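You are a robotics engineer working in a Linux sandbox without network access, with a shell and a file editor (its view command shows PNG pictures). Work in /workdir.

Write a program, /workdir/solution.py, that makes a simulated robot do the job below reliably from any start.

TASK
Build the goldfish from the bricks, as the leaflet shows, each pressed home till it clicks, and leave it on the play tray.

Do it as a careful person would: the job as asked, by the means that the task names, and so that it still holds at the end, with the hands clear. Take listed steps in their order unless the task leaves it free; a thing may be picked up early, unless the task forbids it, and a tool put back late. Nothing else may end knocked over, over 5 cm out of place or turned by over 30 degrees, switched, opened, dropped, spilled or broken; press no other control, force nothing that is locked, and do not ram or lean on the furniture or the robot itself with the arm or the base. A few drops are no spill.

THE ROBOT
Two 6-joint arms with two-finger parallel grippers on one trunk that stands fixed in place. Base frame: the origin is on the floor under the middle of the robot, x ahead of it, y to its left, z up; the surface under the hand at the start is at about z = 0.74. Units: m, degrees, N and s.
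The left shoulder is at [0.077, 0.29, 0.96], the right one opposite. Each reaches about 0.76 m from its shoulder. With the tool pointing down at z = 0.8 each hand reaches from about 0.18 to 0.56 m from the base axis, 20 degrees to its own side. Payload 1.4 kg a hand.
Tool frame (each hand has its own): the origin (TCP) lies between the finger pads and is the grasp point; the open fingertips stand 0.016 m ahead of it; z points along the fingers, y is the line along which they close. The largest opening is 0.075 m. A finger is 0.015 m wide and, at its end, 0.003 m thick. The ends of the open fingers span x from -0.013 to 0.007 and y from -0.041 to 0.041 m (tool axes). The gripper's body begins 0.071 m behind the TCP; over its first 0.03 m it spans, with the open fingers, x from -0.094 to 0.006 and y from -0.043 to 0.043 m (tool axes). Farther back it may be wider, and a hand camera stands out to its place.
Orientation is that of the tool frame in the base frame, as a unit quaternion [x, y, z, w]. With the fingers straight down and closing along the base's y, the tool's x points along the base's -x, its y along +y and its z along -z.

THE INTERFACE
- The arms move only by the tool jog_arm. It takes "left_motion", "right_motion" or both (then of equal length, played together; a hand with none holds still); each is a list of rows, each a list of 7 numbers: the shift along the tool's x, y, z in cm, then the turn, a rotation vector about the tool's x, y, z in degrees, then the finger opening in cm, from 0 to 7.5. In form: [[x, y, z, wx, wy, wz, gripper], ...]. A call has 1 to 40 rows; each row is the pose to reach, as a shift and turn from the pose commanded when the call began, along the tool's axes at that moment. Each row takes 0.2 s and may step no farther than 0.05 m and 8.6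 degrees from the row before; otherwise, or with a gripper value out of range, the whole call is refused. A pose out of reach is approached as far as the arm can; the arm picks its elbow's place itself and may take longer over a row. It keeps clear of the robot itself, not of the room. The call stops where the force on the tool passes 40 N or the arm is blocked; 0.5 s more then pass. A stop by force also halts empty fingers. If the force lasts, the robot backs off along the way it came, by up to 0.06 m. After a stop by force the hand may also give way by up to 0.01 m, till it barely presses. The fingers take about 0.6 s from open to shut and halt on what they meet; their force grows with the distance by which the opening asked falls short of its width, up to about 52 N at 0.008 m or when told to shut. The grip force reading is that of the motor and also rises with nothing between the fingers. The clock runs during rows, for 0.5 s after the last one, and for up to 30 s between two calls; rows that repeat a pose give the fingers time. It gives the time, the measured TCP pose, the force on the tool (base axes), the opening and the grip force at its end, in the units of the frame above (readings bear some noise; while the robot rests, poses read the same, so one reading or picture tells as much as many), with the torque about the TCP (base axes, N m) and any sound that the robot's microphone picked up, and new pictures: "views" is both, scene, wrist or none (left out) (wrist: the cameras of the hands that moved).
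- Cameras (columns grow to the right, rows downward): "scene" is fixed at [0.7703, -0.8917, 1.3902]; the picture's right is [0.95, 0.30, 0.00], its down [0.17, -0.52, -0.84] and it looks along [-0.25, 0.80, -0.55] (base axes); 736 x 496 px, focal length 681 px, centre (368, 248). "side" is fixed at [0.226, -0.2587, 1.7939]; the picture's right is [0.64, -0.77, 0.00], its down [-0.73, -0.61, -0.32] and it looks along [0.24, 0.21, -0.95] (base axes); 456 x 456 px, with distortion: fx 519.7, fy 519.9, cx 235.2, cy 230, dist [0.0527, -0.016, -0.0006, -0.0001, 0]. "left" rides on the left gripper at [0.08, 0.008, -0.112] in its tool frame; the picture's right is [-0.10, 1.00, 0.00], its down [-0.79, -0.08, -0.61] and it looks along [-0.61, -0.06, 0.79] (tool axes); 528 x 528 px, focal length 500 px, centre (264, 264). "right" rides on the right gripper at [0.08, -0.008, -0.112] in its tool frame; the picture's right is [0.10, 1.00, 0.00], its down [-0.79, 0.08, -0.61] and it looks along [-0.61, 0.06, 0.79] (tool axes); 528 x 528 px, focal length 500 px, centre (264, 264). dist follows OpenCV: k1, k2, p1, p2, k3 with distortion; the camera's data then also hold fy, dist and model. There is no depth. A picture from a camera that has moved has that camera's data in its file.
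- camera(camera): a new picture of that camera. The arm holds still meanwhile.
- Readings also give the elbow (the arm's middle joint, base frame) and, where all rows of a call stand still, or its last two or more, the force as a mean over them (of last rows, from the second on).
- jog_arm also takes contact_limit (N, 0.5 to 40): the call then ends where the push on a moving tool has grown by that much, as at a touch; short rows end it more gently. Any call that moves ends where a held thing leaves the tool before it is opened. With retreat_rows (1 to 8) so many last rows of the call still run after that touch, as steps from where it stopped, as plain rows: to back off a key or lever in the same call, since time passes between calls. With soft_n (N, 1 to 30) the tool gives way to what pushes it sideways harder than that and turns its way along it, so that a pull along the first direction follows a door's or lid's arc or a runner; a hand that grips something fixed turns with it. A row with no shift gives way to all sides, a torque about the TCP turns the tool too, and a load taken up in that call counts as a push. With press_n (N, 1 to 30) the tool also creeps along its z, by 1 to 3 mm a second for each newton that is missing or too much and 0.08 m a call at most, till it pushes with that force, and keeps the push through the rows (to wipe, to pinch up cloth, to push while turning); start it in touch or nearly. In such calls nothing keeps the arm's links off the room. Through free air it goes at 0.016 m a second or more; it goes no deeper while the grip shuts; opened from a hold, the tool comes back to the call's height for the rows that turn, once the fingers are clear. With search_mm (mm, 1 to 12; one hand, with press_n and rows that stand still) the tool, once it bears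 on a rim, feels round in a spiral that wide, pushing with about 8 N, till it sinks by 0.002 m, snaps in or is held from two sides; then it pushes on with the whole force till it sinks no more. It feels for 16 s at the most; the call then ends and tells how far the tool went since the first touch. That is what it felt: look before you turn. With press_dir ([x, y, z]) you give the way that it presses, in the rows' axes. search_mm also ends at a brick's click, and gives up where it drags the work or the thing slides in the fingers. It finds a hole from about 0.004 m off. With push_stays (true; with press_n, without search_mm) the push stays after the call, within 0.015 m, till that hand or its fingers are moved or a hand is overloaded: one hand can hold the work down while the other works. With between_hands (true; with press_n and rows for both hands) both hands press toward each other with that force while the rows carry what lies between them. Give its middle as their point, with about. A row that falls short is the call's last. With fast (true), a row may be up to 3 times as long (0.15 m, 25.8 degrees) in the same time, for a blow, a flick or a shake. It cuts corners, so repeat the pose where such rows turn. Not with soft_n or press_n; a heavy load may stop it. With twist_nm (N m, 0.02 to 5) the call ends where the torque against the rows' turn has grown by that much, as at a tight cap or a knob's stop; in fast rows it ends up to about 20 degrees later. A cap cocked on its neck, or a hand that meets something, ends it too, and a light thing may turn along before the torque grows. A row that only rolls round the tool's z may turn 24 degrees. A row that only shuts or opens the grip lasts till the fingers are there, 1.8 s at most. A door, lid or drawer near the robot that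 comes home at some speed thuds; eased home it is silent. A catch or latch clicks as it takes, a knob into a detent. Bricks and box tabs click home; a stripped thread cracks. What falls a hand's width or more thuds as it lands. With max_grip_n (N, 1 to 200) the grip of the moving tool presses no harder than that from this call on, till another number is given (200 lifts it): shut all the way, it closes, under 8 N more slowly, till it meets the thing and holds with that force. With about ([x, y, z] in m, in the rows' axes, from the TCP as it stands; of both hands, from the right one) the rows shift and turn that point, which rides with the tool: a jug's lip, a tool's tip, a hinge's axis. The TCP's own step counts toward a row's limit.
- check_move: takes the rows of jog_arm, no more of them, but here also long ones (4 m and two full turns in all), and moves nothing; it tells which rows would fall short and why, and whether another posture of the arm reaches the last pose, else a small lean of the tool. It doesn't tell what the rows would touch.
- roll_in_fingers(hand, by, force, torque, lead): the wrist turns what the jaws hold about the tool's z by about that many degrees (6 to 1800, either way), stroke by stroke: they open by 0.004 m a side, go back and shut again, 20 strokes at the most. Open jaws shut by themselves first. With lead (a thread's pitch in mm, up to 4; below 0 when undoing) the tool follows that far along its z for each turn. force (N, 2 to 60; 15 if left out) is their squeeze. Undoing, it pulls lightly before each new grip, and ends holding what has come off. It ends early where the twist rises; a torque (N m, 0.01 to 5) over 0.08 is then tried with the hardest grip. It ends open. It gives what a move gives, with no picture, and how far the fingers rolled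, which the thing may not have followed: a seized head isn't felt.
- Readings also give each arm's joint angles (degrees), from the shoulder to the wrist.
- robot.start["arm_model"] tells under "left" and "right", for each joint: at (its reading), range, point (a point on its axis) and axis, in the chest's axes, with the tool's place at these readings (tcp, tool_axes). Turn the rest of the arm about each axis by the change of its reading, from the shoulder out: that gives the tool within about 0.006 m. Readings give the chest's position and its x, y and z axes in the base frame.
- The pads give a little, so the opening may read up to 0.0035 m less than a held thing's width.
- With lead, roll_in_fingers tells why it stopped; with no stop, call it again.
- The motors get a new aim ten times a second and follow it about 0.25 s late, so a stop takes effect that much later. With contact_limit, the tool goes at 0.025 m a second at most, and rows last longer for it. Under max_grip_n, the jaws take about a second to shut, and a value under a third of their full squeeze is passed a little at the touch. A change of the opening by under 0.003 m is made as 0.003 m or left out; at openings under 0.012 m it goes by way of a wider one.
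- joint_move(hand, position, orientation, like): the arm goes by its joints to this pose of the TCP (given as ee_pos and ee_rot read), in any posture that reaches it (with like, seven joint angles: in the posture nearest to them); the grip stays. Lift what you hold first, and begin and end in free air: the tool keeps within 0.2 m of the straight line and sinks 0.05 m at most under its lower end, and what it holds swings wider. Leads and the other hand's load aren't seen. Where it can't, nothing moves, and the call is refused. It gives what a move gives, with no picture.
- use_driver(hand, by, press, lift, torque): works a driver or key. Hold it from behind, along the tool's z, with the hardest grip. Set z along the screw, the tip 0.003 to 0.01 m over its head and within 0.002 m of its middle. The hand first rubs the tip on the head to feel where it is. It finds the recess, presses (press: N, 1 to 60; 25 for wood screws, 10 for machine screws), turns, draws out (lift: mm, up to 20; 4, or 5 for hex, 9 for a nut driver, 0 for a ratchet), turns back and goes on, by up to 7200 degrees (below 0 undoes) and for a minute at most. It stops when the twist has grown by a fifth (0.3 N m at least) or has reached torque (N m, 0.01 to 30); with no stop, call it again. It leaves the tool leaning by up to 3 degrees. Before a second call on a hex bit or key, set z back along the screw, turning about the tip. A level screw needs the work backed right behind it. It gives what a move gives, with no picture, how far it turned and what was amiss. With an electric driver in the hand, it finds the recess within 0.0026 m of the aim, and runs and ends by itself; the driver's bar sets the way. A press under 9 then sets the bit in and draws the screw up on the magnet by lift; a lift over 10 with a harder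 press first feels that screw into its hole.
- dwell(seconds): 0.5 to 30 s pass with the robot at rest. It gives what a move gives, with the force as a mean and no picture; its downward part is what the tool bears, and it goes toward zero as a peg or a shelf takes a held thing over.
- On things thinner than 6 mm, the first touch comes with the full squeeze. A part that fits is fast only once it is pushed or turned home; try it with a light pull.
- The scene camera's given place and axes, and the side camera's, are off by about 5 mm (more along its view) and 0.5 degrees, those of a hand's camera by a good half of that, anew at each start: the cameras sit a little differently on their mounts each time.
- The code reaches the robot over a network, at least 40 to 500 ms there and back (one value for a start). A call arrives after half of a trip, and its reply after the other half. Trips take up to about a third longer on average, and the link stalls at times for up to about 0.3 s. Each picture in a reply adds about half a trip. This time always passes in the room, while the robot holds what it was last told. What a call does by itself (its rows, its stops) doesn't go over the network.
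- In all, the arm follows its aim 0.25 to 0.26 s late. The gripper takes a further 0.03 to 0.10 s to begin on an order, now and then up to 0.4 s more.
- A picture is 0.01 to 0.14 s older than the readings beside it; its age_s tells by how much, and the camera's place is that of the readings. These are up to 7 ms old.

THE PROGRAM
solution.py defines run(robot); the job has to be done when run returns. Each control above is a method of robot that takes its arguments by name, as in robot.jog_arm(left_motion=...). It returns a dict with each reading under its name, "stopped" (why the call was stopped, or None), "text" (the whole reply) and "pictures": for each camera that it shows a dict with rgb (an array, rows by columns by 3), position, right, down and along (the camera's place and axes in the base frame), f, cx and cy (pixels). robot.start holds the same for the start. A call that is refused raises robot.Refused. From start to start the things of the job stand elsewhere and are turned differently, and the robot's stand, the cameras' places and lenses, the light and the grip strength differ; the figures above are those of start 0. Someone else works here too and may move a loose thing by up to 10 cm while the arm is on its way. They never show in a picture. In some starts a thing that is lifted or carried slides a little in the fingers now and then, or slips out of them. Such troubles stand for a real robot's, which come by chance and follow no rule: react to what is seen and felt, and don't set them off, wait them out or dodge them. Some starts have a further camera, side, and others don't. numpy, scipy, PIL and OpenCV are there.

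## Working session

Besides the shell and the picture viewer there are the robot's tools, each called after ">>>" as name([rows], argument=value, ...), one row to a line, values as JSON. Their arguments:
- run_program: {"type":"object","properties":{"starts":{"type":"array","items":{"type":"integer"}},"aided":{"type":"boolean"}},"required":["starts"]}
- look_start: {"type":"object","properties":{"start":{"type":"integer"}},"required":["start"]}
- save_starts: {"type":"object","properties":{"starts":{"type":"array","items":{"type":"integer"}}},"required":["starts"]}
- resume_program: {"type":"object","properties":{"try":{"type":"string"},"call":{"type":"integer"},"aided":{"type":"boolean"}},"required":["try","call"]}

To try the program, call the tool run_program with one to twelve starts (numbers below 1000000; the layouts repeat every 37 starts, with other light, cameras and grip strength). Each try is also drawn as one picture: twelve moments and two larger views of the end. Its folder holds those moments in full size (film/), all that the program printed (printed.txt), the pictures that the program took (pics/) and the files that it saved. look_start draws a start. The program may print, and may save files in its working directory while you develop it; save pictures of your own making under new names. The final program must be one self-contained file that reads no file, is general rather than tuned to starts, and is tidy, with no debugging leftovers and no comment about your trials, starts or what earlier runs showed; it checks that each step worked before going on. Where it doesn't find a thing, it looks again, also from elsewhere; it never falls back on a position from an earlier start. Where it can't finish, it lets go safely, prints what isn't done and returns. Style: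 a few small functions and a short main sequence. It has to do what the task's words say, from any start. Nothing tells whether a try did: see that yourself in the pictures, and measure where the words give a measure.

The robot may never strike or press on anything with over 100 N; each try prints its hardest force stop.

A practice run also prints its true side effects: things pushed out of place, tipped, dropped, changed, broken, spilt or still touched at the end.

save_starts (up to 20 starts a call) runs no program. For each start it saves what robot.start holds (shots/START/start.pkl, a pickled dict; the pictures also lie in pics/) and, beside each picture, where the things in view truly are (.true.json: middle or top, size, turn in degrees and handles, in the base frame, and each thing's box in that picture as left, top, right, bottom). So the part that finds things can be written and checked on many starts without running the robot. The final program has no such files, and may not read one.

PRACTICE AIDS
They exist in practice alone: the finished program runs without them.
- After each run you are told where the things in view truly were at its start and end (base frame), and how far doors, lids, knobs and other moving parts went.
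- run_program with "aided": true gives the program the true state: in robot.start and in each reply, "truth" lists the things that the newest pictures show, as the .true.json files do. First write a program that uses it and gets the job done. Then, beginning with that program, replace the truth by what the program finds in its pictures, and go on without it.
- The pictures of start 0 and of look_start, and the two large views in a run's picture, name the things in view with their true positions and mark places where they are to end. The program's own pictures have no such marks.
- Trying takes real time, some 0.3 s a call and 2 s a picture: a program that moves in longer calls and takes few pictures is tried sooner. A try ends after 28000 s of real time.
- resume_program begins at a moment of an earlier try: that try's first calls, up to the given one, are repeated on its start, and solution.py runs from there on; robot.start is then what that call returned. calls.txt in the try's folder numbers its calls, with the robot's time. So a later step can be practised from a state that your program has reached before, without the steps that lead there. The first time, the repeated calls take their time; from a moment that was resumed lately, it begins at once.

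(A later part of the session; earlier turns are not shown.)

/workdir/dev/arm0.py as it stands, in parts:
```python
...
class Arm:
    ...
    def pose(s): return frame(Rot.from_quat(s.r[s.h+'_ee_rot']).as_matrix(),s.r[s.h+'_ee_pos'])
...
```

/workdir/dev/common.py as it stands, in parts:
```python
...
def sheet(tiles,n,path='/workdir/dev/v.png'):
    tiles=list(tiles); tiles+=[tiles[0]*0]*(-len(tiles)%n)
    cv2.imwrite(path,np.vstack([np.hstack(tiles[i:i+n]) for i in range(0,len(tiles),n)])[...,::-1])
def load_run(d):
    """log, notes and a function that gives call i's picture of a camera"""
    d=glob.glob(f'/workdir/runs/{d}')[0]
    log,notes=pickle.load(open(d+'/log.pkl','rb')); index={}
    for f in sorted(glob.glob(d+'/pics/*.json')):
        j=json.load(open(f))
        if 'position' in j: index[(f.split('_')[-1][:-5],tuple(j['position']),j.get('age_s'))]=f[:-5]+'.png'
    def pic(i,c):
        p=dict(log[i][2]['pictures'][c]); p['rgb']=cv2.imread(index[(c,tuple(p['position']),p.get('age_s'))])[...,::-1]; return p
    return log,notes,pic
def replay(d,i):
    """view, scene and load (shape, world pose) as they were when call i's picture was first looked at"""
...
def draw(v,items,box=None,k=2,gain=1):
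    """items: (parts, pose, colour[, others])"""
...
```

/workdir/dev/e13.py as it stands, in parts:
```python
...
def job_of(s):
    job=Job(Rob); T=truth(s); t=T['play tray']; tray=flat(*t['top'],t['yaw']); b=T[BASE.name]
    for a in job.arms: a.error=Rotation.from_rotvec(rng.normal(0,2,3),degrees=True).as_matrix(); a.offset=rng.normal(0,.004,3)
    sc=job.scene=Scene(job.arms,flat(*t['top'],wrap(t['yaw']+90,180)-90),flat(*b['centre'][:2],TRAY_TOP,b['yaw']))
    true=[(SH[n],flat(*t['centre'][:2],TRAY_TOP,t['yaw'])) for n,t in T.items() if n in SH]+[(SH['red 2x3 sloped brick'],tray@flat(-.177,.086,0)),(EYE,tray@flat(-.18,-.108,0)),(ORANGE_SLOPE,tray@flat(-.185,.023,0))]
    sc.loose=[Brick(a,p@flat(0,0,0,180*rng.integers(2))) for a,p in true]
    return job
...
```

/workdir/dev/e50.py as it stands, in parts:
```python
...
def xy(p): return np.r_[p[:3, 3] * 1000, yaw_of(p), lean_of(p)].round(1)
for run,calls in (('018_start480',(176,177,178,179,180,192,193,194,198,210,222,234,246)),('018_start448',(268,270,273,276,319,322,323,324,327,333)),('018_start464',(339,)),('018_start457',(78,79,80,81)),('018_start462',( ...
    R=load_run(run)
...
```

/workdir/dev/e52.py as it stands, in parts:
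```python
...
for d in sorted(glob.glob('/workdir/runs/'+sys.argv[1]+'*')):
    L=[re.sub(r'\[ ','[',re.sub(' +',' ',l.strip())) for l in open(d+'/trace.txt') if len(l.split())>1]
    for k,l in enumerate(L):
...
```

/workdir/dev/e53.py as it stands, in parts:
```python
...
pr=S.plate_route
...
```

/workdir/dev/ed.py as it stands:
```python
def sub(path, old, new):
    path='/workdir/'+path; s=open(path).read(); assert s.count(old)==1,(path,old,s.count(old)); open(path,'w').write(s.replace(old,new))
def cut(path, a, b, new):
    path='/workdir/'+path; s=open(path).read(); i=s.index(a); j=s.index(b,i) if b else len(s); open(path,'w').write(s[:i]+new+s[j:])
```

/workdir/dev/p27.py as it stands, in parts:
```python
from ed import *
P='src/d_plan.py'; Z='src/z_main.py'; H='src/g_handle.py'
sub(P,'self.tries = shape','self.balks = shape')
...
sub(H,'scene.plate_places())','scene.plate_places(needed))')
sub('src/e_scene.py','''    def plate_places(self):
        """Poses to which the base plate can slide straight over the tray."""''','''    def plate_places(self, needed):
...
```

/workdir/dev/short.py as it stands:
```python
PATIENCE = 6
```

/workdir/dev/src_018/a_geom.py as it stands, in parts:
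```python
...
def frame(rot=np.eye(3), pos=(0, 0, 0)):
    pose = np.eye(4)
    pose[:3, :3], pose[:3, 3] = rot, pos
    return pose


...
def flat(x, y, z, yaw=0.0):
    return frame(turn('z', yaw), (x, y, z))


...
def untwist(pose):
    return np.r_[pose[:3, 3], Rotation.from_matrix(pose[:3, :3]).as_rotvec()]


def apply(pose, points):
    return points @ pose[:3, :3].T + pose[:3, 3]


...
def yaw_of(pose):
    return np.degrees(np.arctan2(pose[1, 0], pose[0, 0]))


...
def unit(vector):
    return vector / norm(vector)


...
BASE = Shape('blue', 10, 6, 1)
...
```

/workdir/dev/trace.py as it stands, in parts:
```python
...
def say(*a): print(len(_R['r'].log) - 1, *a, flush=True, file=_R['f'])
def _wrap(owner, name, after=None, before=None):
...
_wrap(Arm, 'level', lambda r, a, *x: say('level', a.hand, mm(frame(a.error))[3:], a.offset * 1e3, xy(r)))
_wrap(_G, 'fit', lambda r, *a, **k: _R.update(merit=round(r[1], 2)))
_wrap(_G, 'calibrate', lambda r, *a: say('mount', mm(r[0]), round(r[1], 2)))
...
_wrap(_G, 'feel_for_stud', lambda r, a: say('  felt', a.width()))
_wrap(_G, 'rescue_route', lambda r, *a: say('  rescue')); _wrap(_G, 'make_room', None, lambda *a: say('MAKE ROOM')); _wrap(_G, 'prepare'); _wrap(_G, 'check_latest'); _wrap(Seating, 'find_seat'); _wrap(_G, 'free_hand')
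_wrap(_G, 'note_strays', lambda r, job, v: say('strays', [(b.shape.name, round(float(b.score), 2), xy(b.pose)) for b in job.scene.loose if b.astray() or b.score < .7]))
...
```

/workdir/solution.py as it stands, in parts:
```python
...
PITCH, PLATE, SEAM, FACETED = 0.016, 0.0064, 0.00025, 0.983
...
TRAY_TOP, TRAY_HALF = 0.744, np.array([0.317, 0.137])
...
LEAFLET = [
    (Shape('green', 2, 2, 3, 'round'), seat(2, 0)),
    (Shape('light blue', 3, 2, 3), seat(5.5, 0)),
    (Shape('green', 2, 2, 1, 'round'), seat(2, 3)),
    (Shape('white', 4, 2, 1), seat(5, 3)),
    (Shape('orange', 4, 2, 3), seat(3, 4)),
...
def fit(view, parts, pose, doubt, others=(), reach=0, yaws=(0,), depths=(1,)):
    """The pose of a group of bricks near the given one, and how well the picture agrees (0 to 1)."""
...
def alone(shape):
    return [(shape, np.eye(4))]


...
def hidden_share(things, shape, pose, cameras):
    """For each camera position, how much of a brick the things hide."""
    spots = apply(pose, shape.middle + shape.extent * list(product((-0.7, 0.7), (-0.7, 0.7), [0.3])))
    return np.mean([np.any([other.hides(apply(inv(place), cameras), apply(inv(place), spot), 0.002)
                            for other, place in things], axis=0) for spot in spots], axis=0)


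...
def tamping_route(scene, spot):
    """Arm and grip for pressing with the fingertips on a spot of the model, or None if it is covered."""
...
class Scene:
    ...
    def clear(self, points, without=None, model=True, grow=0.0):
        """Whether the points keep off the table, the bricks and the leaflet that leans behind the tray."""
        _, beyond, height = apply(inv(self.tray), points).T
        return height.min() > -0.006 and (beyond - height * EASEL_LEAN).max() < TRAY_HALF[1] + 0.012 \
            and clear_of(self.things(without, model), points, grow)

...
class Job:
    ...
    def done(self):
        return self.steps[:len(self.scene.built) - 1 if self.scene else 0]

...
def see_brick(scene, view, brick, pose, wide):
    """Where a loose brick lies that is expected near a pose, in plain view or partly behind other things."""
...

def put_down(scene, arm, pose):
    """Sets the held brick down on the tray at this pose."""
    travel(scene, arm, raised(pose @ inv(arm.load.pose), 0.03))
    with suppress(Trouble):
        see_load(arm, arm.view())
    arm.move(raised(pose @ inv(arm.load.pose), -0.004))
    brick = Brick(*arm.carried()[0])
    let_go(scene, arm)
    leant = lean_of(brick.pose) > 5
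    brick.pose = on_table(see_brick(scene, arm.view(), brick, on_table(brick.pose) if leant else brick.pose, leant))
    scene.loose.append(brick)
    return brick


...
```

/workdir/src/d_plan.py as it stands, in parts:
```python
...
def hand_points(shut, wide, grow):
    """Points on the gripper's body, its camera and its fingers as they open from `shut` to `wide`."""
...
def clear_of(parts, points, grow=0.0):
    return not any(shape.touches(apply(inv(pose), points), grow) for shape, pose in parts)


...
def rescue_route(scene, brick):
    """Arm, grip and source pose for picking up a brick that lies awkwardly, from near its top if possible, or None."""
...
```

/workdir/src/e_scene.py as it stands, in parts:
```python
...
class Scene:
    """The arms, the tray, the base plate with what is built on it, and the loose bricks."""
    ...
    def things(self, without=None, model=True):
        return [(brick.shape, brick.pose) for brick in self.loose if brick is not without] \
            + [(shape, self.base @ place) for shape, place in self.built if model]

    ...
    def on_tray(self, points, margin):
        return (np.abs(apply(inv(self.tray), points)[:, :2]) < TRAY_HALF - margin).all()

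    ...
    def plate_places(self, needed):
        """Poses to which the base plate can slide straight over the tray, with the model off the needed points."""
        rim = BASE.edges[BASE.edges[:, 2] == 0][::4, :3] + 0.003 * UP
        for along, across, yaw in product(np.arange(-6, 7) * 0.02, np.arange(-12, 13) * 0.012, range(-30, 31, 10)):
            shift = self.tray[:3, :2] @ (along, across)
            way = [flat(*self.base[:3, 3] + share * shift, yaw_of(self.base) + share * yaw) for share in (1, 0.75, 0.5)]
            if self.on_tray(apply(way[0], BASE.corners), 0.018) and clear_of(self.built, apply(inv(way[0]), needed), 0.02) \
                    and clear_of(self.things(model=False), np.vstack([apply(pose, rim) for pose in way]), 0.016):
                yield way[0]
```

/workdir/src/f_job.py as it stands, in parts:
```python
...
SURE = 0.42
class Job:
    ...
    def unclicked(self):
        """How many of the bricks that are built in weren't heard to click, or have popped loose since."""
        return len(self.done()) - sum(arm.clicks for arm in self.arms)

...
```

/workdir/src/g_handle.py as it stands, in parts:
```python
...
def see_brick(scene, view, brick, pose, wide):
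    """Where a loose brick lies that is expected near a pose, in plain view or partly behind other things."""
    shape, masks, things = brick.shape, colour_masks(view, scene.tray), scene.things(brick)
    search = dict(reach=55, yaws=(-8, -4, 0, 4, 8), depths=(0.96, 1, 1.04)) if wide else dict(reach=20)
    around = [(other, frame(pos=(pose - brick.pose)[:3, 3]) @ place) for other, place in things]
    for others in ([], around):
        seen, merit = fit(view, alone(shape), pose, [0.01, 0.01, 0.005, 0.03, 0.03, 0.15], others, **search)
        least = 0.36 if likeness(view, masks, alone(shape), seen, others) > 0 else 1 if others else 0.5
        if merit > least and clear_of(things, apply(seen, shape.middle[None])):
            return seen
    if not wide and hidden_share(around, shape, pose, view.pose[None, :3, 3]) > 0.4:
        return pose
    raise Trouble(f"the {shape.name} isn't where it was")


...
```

```bash
cd /workdir/dev && cat >> e53.py <<'E'
    if not ok:
        sc.loose=list(G['true']); b=[b for b in sc.loose if b.shape is st.shape][0]; r=rescue_route(Scene(job.arms,sc.tray,np.eye(4)),b); print('  bare',r and (r[0].hand,r[1].yaw,r[1].tilt),b.pose[:2,3],yaw_of(b.pose),[np.degrees(untwist(frame(a.error))[3:]) for a in job.arms])
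        if r:
            need=apply(b.pose@r[1].pose,hand_points(r[1].width,r[1].wide,.002)); P=list(sc.plate_places(need)); print('  model in way',not clear_of(sc.built,apply(inv(sc.base),need)),len(P),sum(bool(pr(sc,p)) for p in P[::10]))
E
(timeout 280 python e53.py 0.3 $(seq 1 2 9) > o0 & timeout 500 python e53.py 0.6 $(seq 0 36) > o1; wait; tail -n 3 o0 o1)
```

```text
==> o0 <==
9 FAILED r9 l36>l2 ~r9 l2 l16 r16 r16 l30>l9 ~!9 !9 !9 !9 !9 !9 !9 !9 !9 !9 !9  31
  bare ('left', 270, 36) [0.61 0.07] 94.15195018408346 [array([ 0.79, -0.17, -1.55]), array([-0.  ,  1.9 , -1.39])]
  model in way True 0 0

==> o1 <==
36 FAILED r9 ~r36>l16 ~r9 l16 ~l23 ~r23>r16 r16 ~l23 ~!9 !9 !9 !9 !9 !9 !9 !9 !9 !9 !9  34
  bare ('left', 90, 36) [0.62 0.04] -86.47337941899498 [array([ 3.79,  0.69, -0.79]), array([-1.23, -0.62,  1.05])]
  model in way True 0 0
```

```bash
cd /workdir/dev && cat > p28.py <<'E'
from ed import *
cut('src/e_scene.py','        for along, across, yaw in product(np.arange(-6, 7)',None,'''        loose = self.things(model=False)
        for along, across, yaw in product(np.arange(-9, 10) * 0.02, np.arange(-12, 13) * 0.012, range(-30, 31, 10)):
            shift = self.tray[:3, :2] @ (along, across)
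            way = [flat(*self.base[:3, 3] + share * shift, yaw_of(self.base) + share * yaw)
                   for share in (1, 0.75, 0.5, 0.25)[:3 + (norm(shift) > 0.12)]]
            if self.on_tray(apply(way[0], BASE.corners), 0.018) \\
                    and clear_of(self.built, apply(inv(way[0]), needed), 0.012) \\
                    and clear_of(loose, np.vstack([apply(pose, rim) for pose in way]), 0.016):
                yield way[0]
''')
E
python p28.py; cd ..; ./build.sh dev/tap.py dev/trace.py dev/short.py; cd dev; (timeout 280 python e53.py 0.3 $(seq 1 2 9) > o0; timeout 400 python e53.py 0.61 $(seq 0 36) >> o0 & timeout 500 python e53.py 0.6 $(seq 0 36) > o1; wait;  cat o0 o1 | grep '^ \|!\|FAIL\|b[4-9]\|b1\|([5-9]\|([1-9][0-9]'; cat o0 o1 | wc -l)
```

```text
5 OK SHIFT l23 l16 l9>r23 r42b12>l16 ~r30>r23 l16 l23 ~SHIFT r16 l23 ~r16 l16 r23>r9 r36>l-5 r36>l2 ~r16>l2s ~r9>r23 ~l2  8
9 OK r9 l36>l2 ~r9 l2 l16 r16 r16 l30>l9 ~!9 SHIFT Rl36>l9 r9 ~r2 l9>r16 l16 l16 l9s l30>l23 l9  12
5 OK SHIFT l23 l16 l23(4) r42b12>l16 r23 ~l16 l16 ~r36>l23 ~l16 ~l2>l23 ~l23 SHIFT r23>r2 ~r23(5) ~r36>l16 r36>l2s r16 ~r23  7
6 OK SHIFT ~l23 ~l9 l23 ~!4 Rr20>Rr28>l42>l16 ~r23 ~l9 l16 ~r23 l9 ~l23 ~l16 r9>r23 r23>l16 r23>l16 r23>l9s ~r9>l23 r9>l16  10
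9 OK r9 l36>l2 r9 l2 ~l2 ~r23 ~r16 l30>l9 ~!9 Rl28>l2 ~l9 ~r16 ~l16 ~l23 ~l16 l2s ~l9 r23  8
18 OK SHIFT ~l23 ~l16 l23 r36>l16 ~r23 l16 ~l23 ~r23 ~r30>l16 l23(5) ~l23 ~r2>r23 r23>l16 ~r16>l16 r30>l9s ~r9>l23 ~r9>l16  9
31 OK SHIFT ~l23 ~l2 ~l23 r23 ~r16 ~l9 ~!7 Rl28>l-5 r16 ~l2 ~l16 ~l23 ~r16 ~r9>l2 ~r9>l2 r16>l2s l2 r9>l9  8
35 OK ~r9 ~!2 Rr44>r16 ~r23>r9 l9 ~l16 r23 ~r16 ~l23 ~l16>l9 ~r23>r16 ~r23 l23 l16 l16 l2s ~l23>l16 l9  8
5 OK SHIFT l23 ~l9 ~l16>r23 r23>l23 r23 l9 ~l16 ~r36>l23 ~l16 l23 ~l16 ~r36>l23(5) ~r16>l16 r36>l16 r42>l9s ~l23 ~r23>l9  8
31 OK SHIFT l36>l16 l-5 ~l36>l16 r9>l23 ~r9>l23 ~l-5 ~l42>l-5 l23(4) ~l16 ~l30b7>l-5 ~!11 Rl44>l-5 r9>l-12(4) ~r9>l-5 ~r9>l-5 ~r9>l2s ~l23(4) r9>l-5  11
36 OK r9 ~r36>l16 ~r9 l16 ~l23 ~r23>r16 r16 ~l23 ~!9 SHIFT Rl36>l23 ~r30>r2 r9 l9>r16 ~l23 l23 ~l9>r16s(4) l30>r16 ~l23  14
79
```

```bash
cd /workdir/dev && cat > e55.py <<'E'
from common import *
from solution import *
import solution as S, re
f0=S.fit; M=[]
def f(*a,**k): r=f0(*a,**k); M.append(round(r[1],2)); return r
S.fit=f
for d in sorted(glob.glob('/workdir/runs/'+sys.argv[1]+'*')):
    run=d.split('/')[-1]; L=[l for l in open(d+'/trace.txt') if len(l.split())>1]; R=None
    for k,l in enumerate(L):
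        if 'TROUBLE in see_brick' in l:
            j=max(j for j in range(k) if L[j].split()[1] in('take','put_down'))
            if 'take' not in L[j]: continue
            R=R or load_run(run); at=np.array(re.findall(r'at \[(.*)\]',L[j])[0].split(),float); pose=None; out=[]
            for i in range(int(L[j].split()[0])+1,int(l.split()[0])+1):
                try: v,sc,a=replay(R,i)
                except IndexError: continue
                b=min(sc.loose,key=lambda b:norm(b.pose[:3,3]*1000-at[:3])); M.clear()
                try: p=see_brick(sc,v,b,b.pose if pose is None else pose,pose is None); out.append(f'{i} {((p-(b.pose if pose is None else pose))[:3,3]*1000).round(1)} {M}'); pose=p
                except Trouble: out.append(f'{i} NO {M}'); break
            print(run[-3:],b.shape.name,' | '.join(out))
E
timeout 500 python e55.py 01[78]; cat > e56.py <<'E'
from common import *
from solution import *
from e13 import job_of
for s in (0,6):
    job=job_of(s); sc=job.scene; sc.base=flat(.48,0,TRAY_TOP,yaw_of(sc.base)); sc.loose=[]
    for n,st in enumerate(job.steps):
        sc.built.append((st.shape,st.place)); t=time.time()
        print(n+1,[(k+1,float((p[0]/PITCH+5).round(1)),r[1].yaw,r[1].tilt) for k,x in list(enumerate(job.done()))[::-1] for p in x.pressing_spots for r in [tamping_route(sc,p)] if r],round(time.time()-t,1))
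E
python e56.py | tail -17
```

```text
t29 green 2x2 round plate 59 NO [0.12, 0.12]
408 orange 2x2 sloped brick 225 NO [0.03, 0.03]
408 black 1x1 round brick 381 [-10.2  14.1 -18. ] [0.39] | 382 NO [0.27, 0.27]
420 orange 2x2 brick 230 NO [0.13, 0.13]
425 orange 2x2 brick 212 NO [0.07, 0.07]
431 orange 2x2 sloped brick 196 NO [0.12, 0.12]
448 white 1x2 brick 367 [-6.   3.6  0.1] [0.51] | 368 [-0.2 -0.1 -0.5] [0.46]
448 white 1x2 brick 373 [-0.   1.  -0.4] [0.47]
448 white 1x2 brick 378 [ 0.4  0.9 -1.4] [0.47]
448 white 1x2 brick 383 [-0.2  0.9 -0.5] [0.48]
449 orange 2x3 plate 220 [ 3.6 -5.6  0.5] [0.52] | 221 [-0.3 -0.1  0.6] [0.31, 0.39]
449 orange 2x3 plate 226 [0.7 0.2 2.5] [0.53] | 227 [-0.6 -0.4 -0.1] [0.3, 0.57]
449 orange 2x3 plate 232 [-0.7  0.7  2.7] [0.51] | 233 [-0.   1.3  0. ] [0.29, 0.52]
449 orange 2x3 plate 238 [-1.6  1.1  1.3] [0.53] | 239 [-0.7 -0.7  1.2] [0.31, 0.57]
449 orange 2x3 plate 244 [-1.1  1.1  2. ] [0.6] | 245 [ 0.2  0.2 -0.2] [0.31, 0.44]
449 orange 2x3 plate 250 [-0.4 -0.9  1.7] [0.52] | 251 [-0.4 -0.6  0.4] [0.27, 0.52]
462 orange 2x2 sloped brick 222 NO [0.66, 0.66]
464 black 1x1 round brick 333 NO [0.59, 0.0]
464 red 2x3 sloped brick 458 [ 2.5 -9.9 -1.1] [0.57] | 459 [-1.9 -4.8  0.3] [0.46, 0.49]
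464 red 2x3 sloped brick 464 [-8.2  1.2 -0.7] [0.55] | 465 [-1.6 -5.1  0.4] [0.45, 0.49]
464 red 2x3 sloped brick 470 [-7.1  1.9 -0.2] [0.55] | 471 NO [0.45, 0.48]
464 red 2x3 sloped brick 476 [-7.9  4.8 -1.9] [0.55] | 477 NO [0.46, 0.48]
464 red 2x3 sloped brick 482 [-3.2 -0.7 -2.4] [0.55] | 483 NO [0.45, 0.49]
464 red 2x3 sloped brick 488 [-7.4  1.7 -1.1] [0.54] | 489 NO [0.46, 0.49]
475 orange 2x2 sloped brick 461 NO [0.08, 0.08]
1 [(1, 2.0, 0, 9)] 0.0
2 [(2, 5.5, 60, 16), (1, 2.0, 0, 9)] 0.0
3 [(3, 2.0, 0, 9), (2, 5.5, 60, 16)] 0.0
4 [(4, 5.5, 60, 16), (3, 2.0, 0, 9)] 0.0
5 [(5, 3.0, 330, 9)] 0.0
6 [(6, 6.0, 60, 16), (5, 3.0, 330, 9)] 0.0
7 [(7, 5.0, 60, 16), (5, 3.0, 330, 9)] 0.1
8 [(8, 2.5, 0, 9), (7, 5.0, 60, 16)] 0.1
9 [(9, 7.0, 60, 23), (8, 2.5, 0, 9), (7, 5.0, 60, 16)] 0.1
10 [(10, 3.5, 0, 16), (9, 7.0, 60, 23), (7, 5.0, 60, 16)] 0.1
11 [(11, 5.0, 60, 16), (10, 3.5, 0, 16), (9, 7.0, 60, 23)] 0.1
12 [(12, 0.5, 0, 9), (12, 2.0, 0, 9), (11, 5.0, 60, 16), (10, 3.5, 0, 16), (9, 7.0, 60, 23)] 0.1
13 [(13, 6.5, 60, 23), (12, 0.5, 0, 9), (12, 2.0, 0, 9), (11, 5.0, 60, 16), (10, 3.5, 0, 16)] 0.1
14 [(14, 7.5, 60, 23), (13, 6.5, 60, 23), (12, 0.5, 0, 9), (12, 2.0, 0, 9), (11, 5.0, 60, 16), (10, 3.5, 0, 16)] 0.1
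15 [(15, 7.5, 60, 23), (14, 7.5, 60, 23), (13, 6.5, 60, 23), (12, 0.5, 0, 9), (12, 2.0, 0, 9), (11, 5.0, 60, 16), (10, 3.5, 0, 16)] 0.1
16 [(16, 5.5, 60, 23), (15, 7.5, 60, 23), (14, 7.5, 60, 23), (12, 0.5, 0, 9), (12, 2.0, 0, 9)] 0.2
17 [(17, 6.5, 60, 23), (16, 5.5, 60, 23), (12, 0.5, 0, 9), (12, 2.0, 0, 9)] 0.2
```

```bash
cd /workdir/dev && cat > e57.py <<'E'
from common import *
from solution import *
R=load_run('018_start464'); t=[]
for i in (458,470):
    v,sc,a=replay(R,i); b=[b for b in sc.loose if b.shape is LEAFLET[15][0]][0]; p=see_brick(sc,v,b,b.pose,True)
    around=[(o,frame(pos=(p-b.pose)[:3,3])@q) for o,q in sc.things(b)]
    t.append(draw(v,[(alone(b.shape),p,(0,255,0))]+[(alone(o),q,(255,255,0)) for o,q in around],k=1))
    v,sc,a=replay(R,i+1); q,m=fit(v,alone(b.shape),p,[0.01, 0.01, 0.005, 0.03, 0.03, 0.15],around,reach=20); print(hidden_share(around,b.shape,p,v.pose[None,:3,3]))
    t.append(draw(v,[(alone(b.shape),q,(0,255,0))]+[(alone(o),q,(255,255,0)) for o,q in around],k=1))
sheet(t,2)
E
python e57.py
```

```text
[0.5]
[0.]
```

View /workdir/dev/v.png

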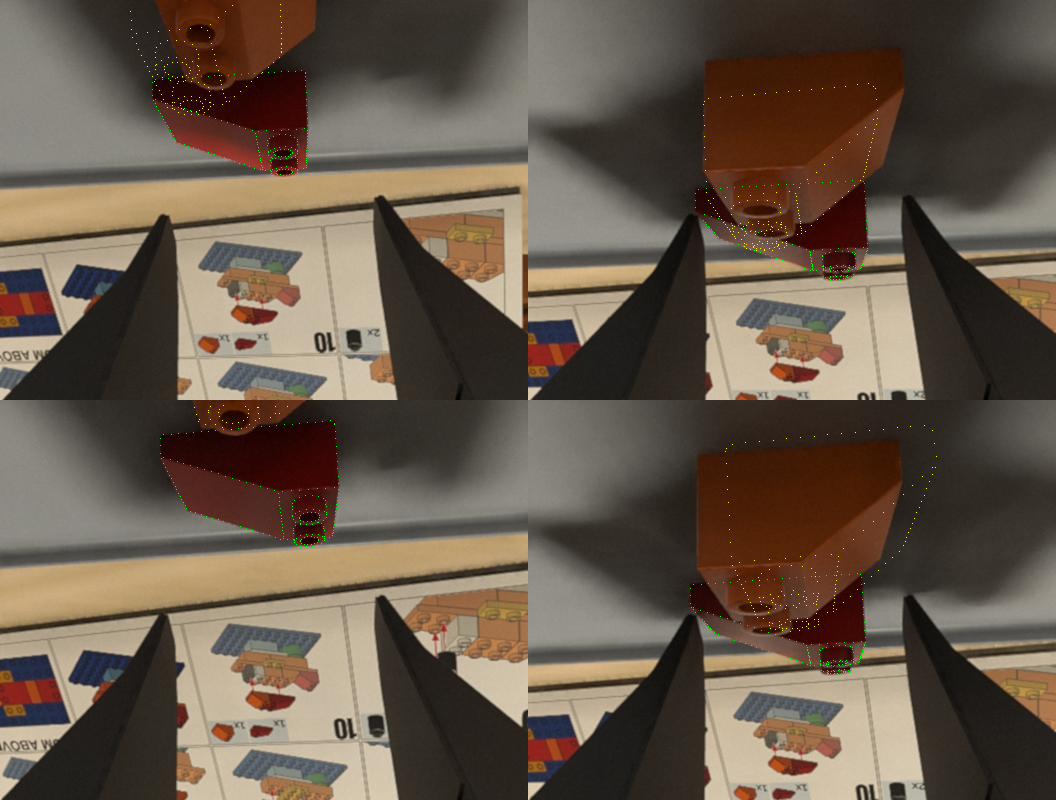

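```bash
cd /workdir/dev && python - <<'E'
from ed import *
sub('src/g_handle.py',"else 1 if others else 0.5\n","else 1 if others else SURE\n")
sub('dev/trace.py',"_wrap(_G, 'check_latest');","_wrap(_G, 'check_latest', lambda r, job: say('  checked', _R['merit'], _R['off'], job.unclicked()));")
sub('dev/trace.py',"_R.update(merit=round(r[1], 2)))","_R.update(merit=round(r[1], 2), off=round(1000 * norm(np.cross(apply(r[0] - a[2], a[1][0][0].middle), unit((r[0] - a[0].pose)[:3, 3]))), 2)))")
E
cd ..; ./build.sh dev/tap.py dev/trace.py dev/short.py; python dev/lint.py | tail -30; cp -r src dev/src_019
```

```text
unused local free_places things
unused local free_places disc
unused local plate_places rim
unused local plate_places yaw
unused local next_step earlier
unused local travel level
unused local missing least
unused local missing sure
unused local note_bricks colour
unused local note_strays base
unused local note_strays merit
unused local note_strays things
unused local lambda tool
unused local lambda tool
unused local let_go tool
unused local let_go near
unused local come_near shift
unused attrs {'length', '__init__'}
unknown attrs {'joint_move', 'camera', 'reduceat', 'start', 'uniform', 'Refused', 'jog_arm', 'default_rng'}
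long 475 121
long 477 121
long 484 121
long 510 125
long 527 121
long 891 123
long 1123 123
long 1295 122
long 1305 123
long 1496 122
long 1500 122
```

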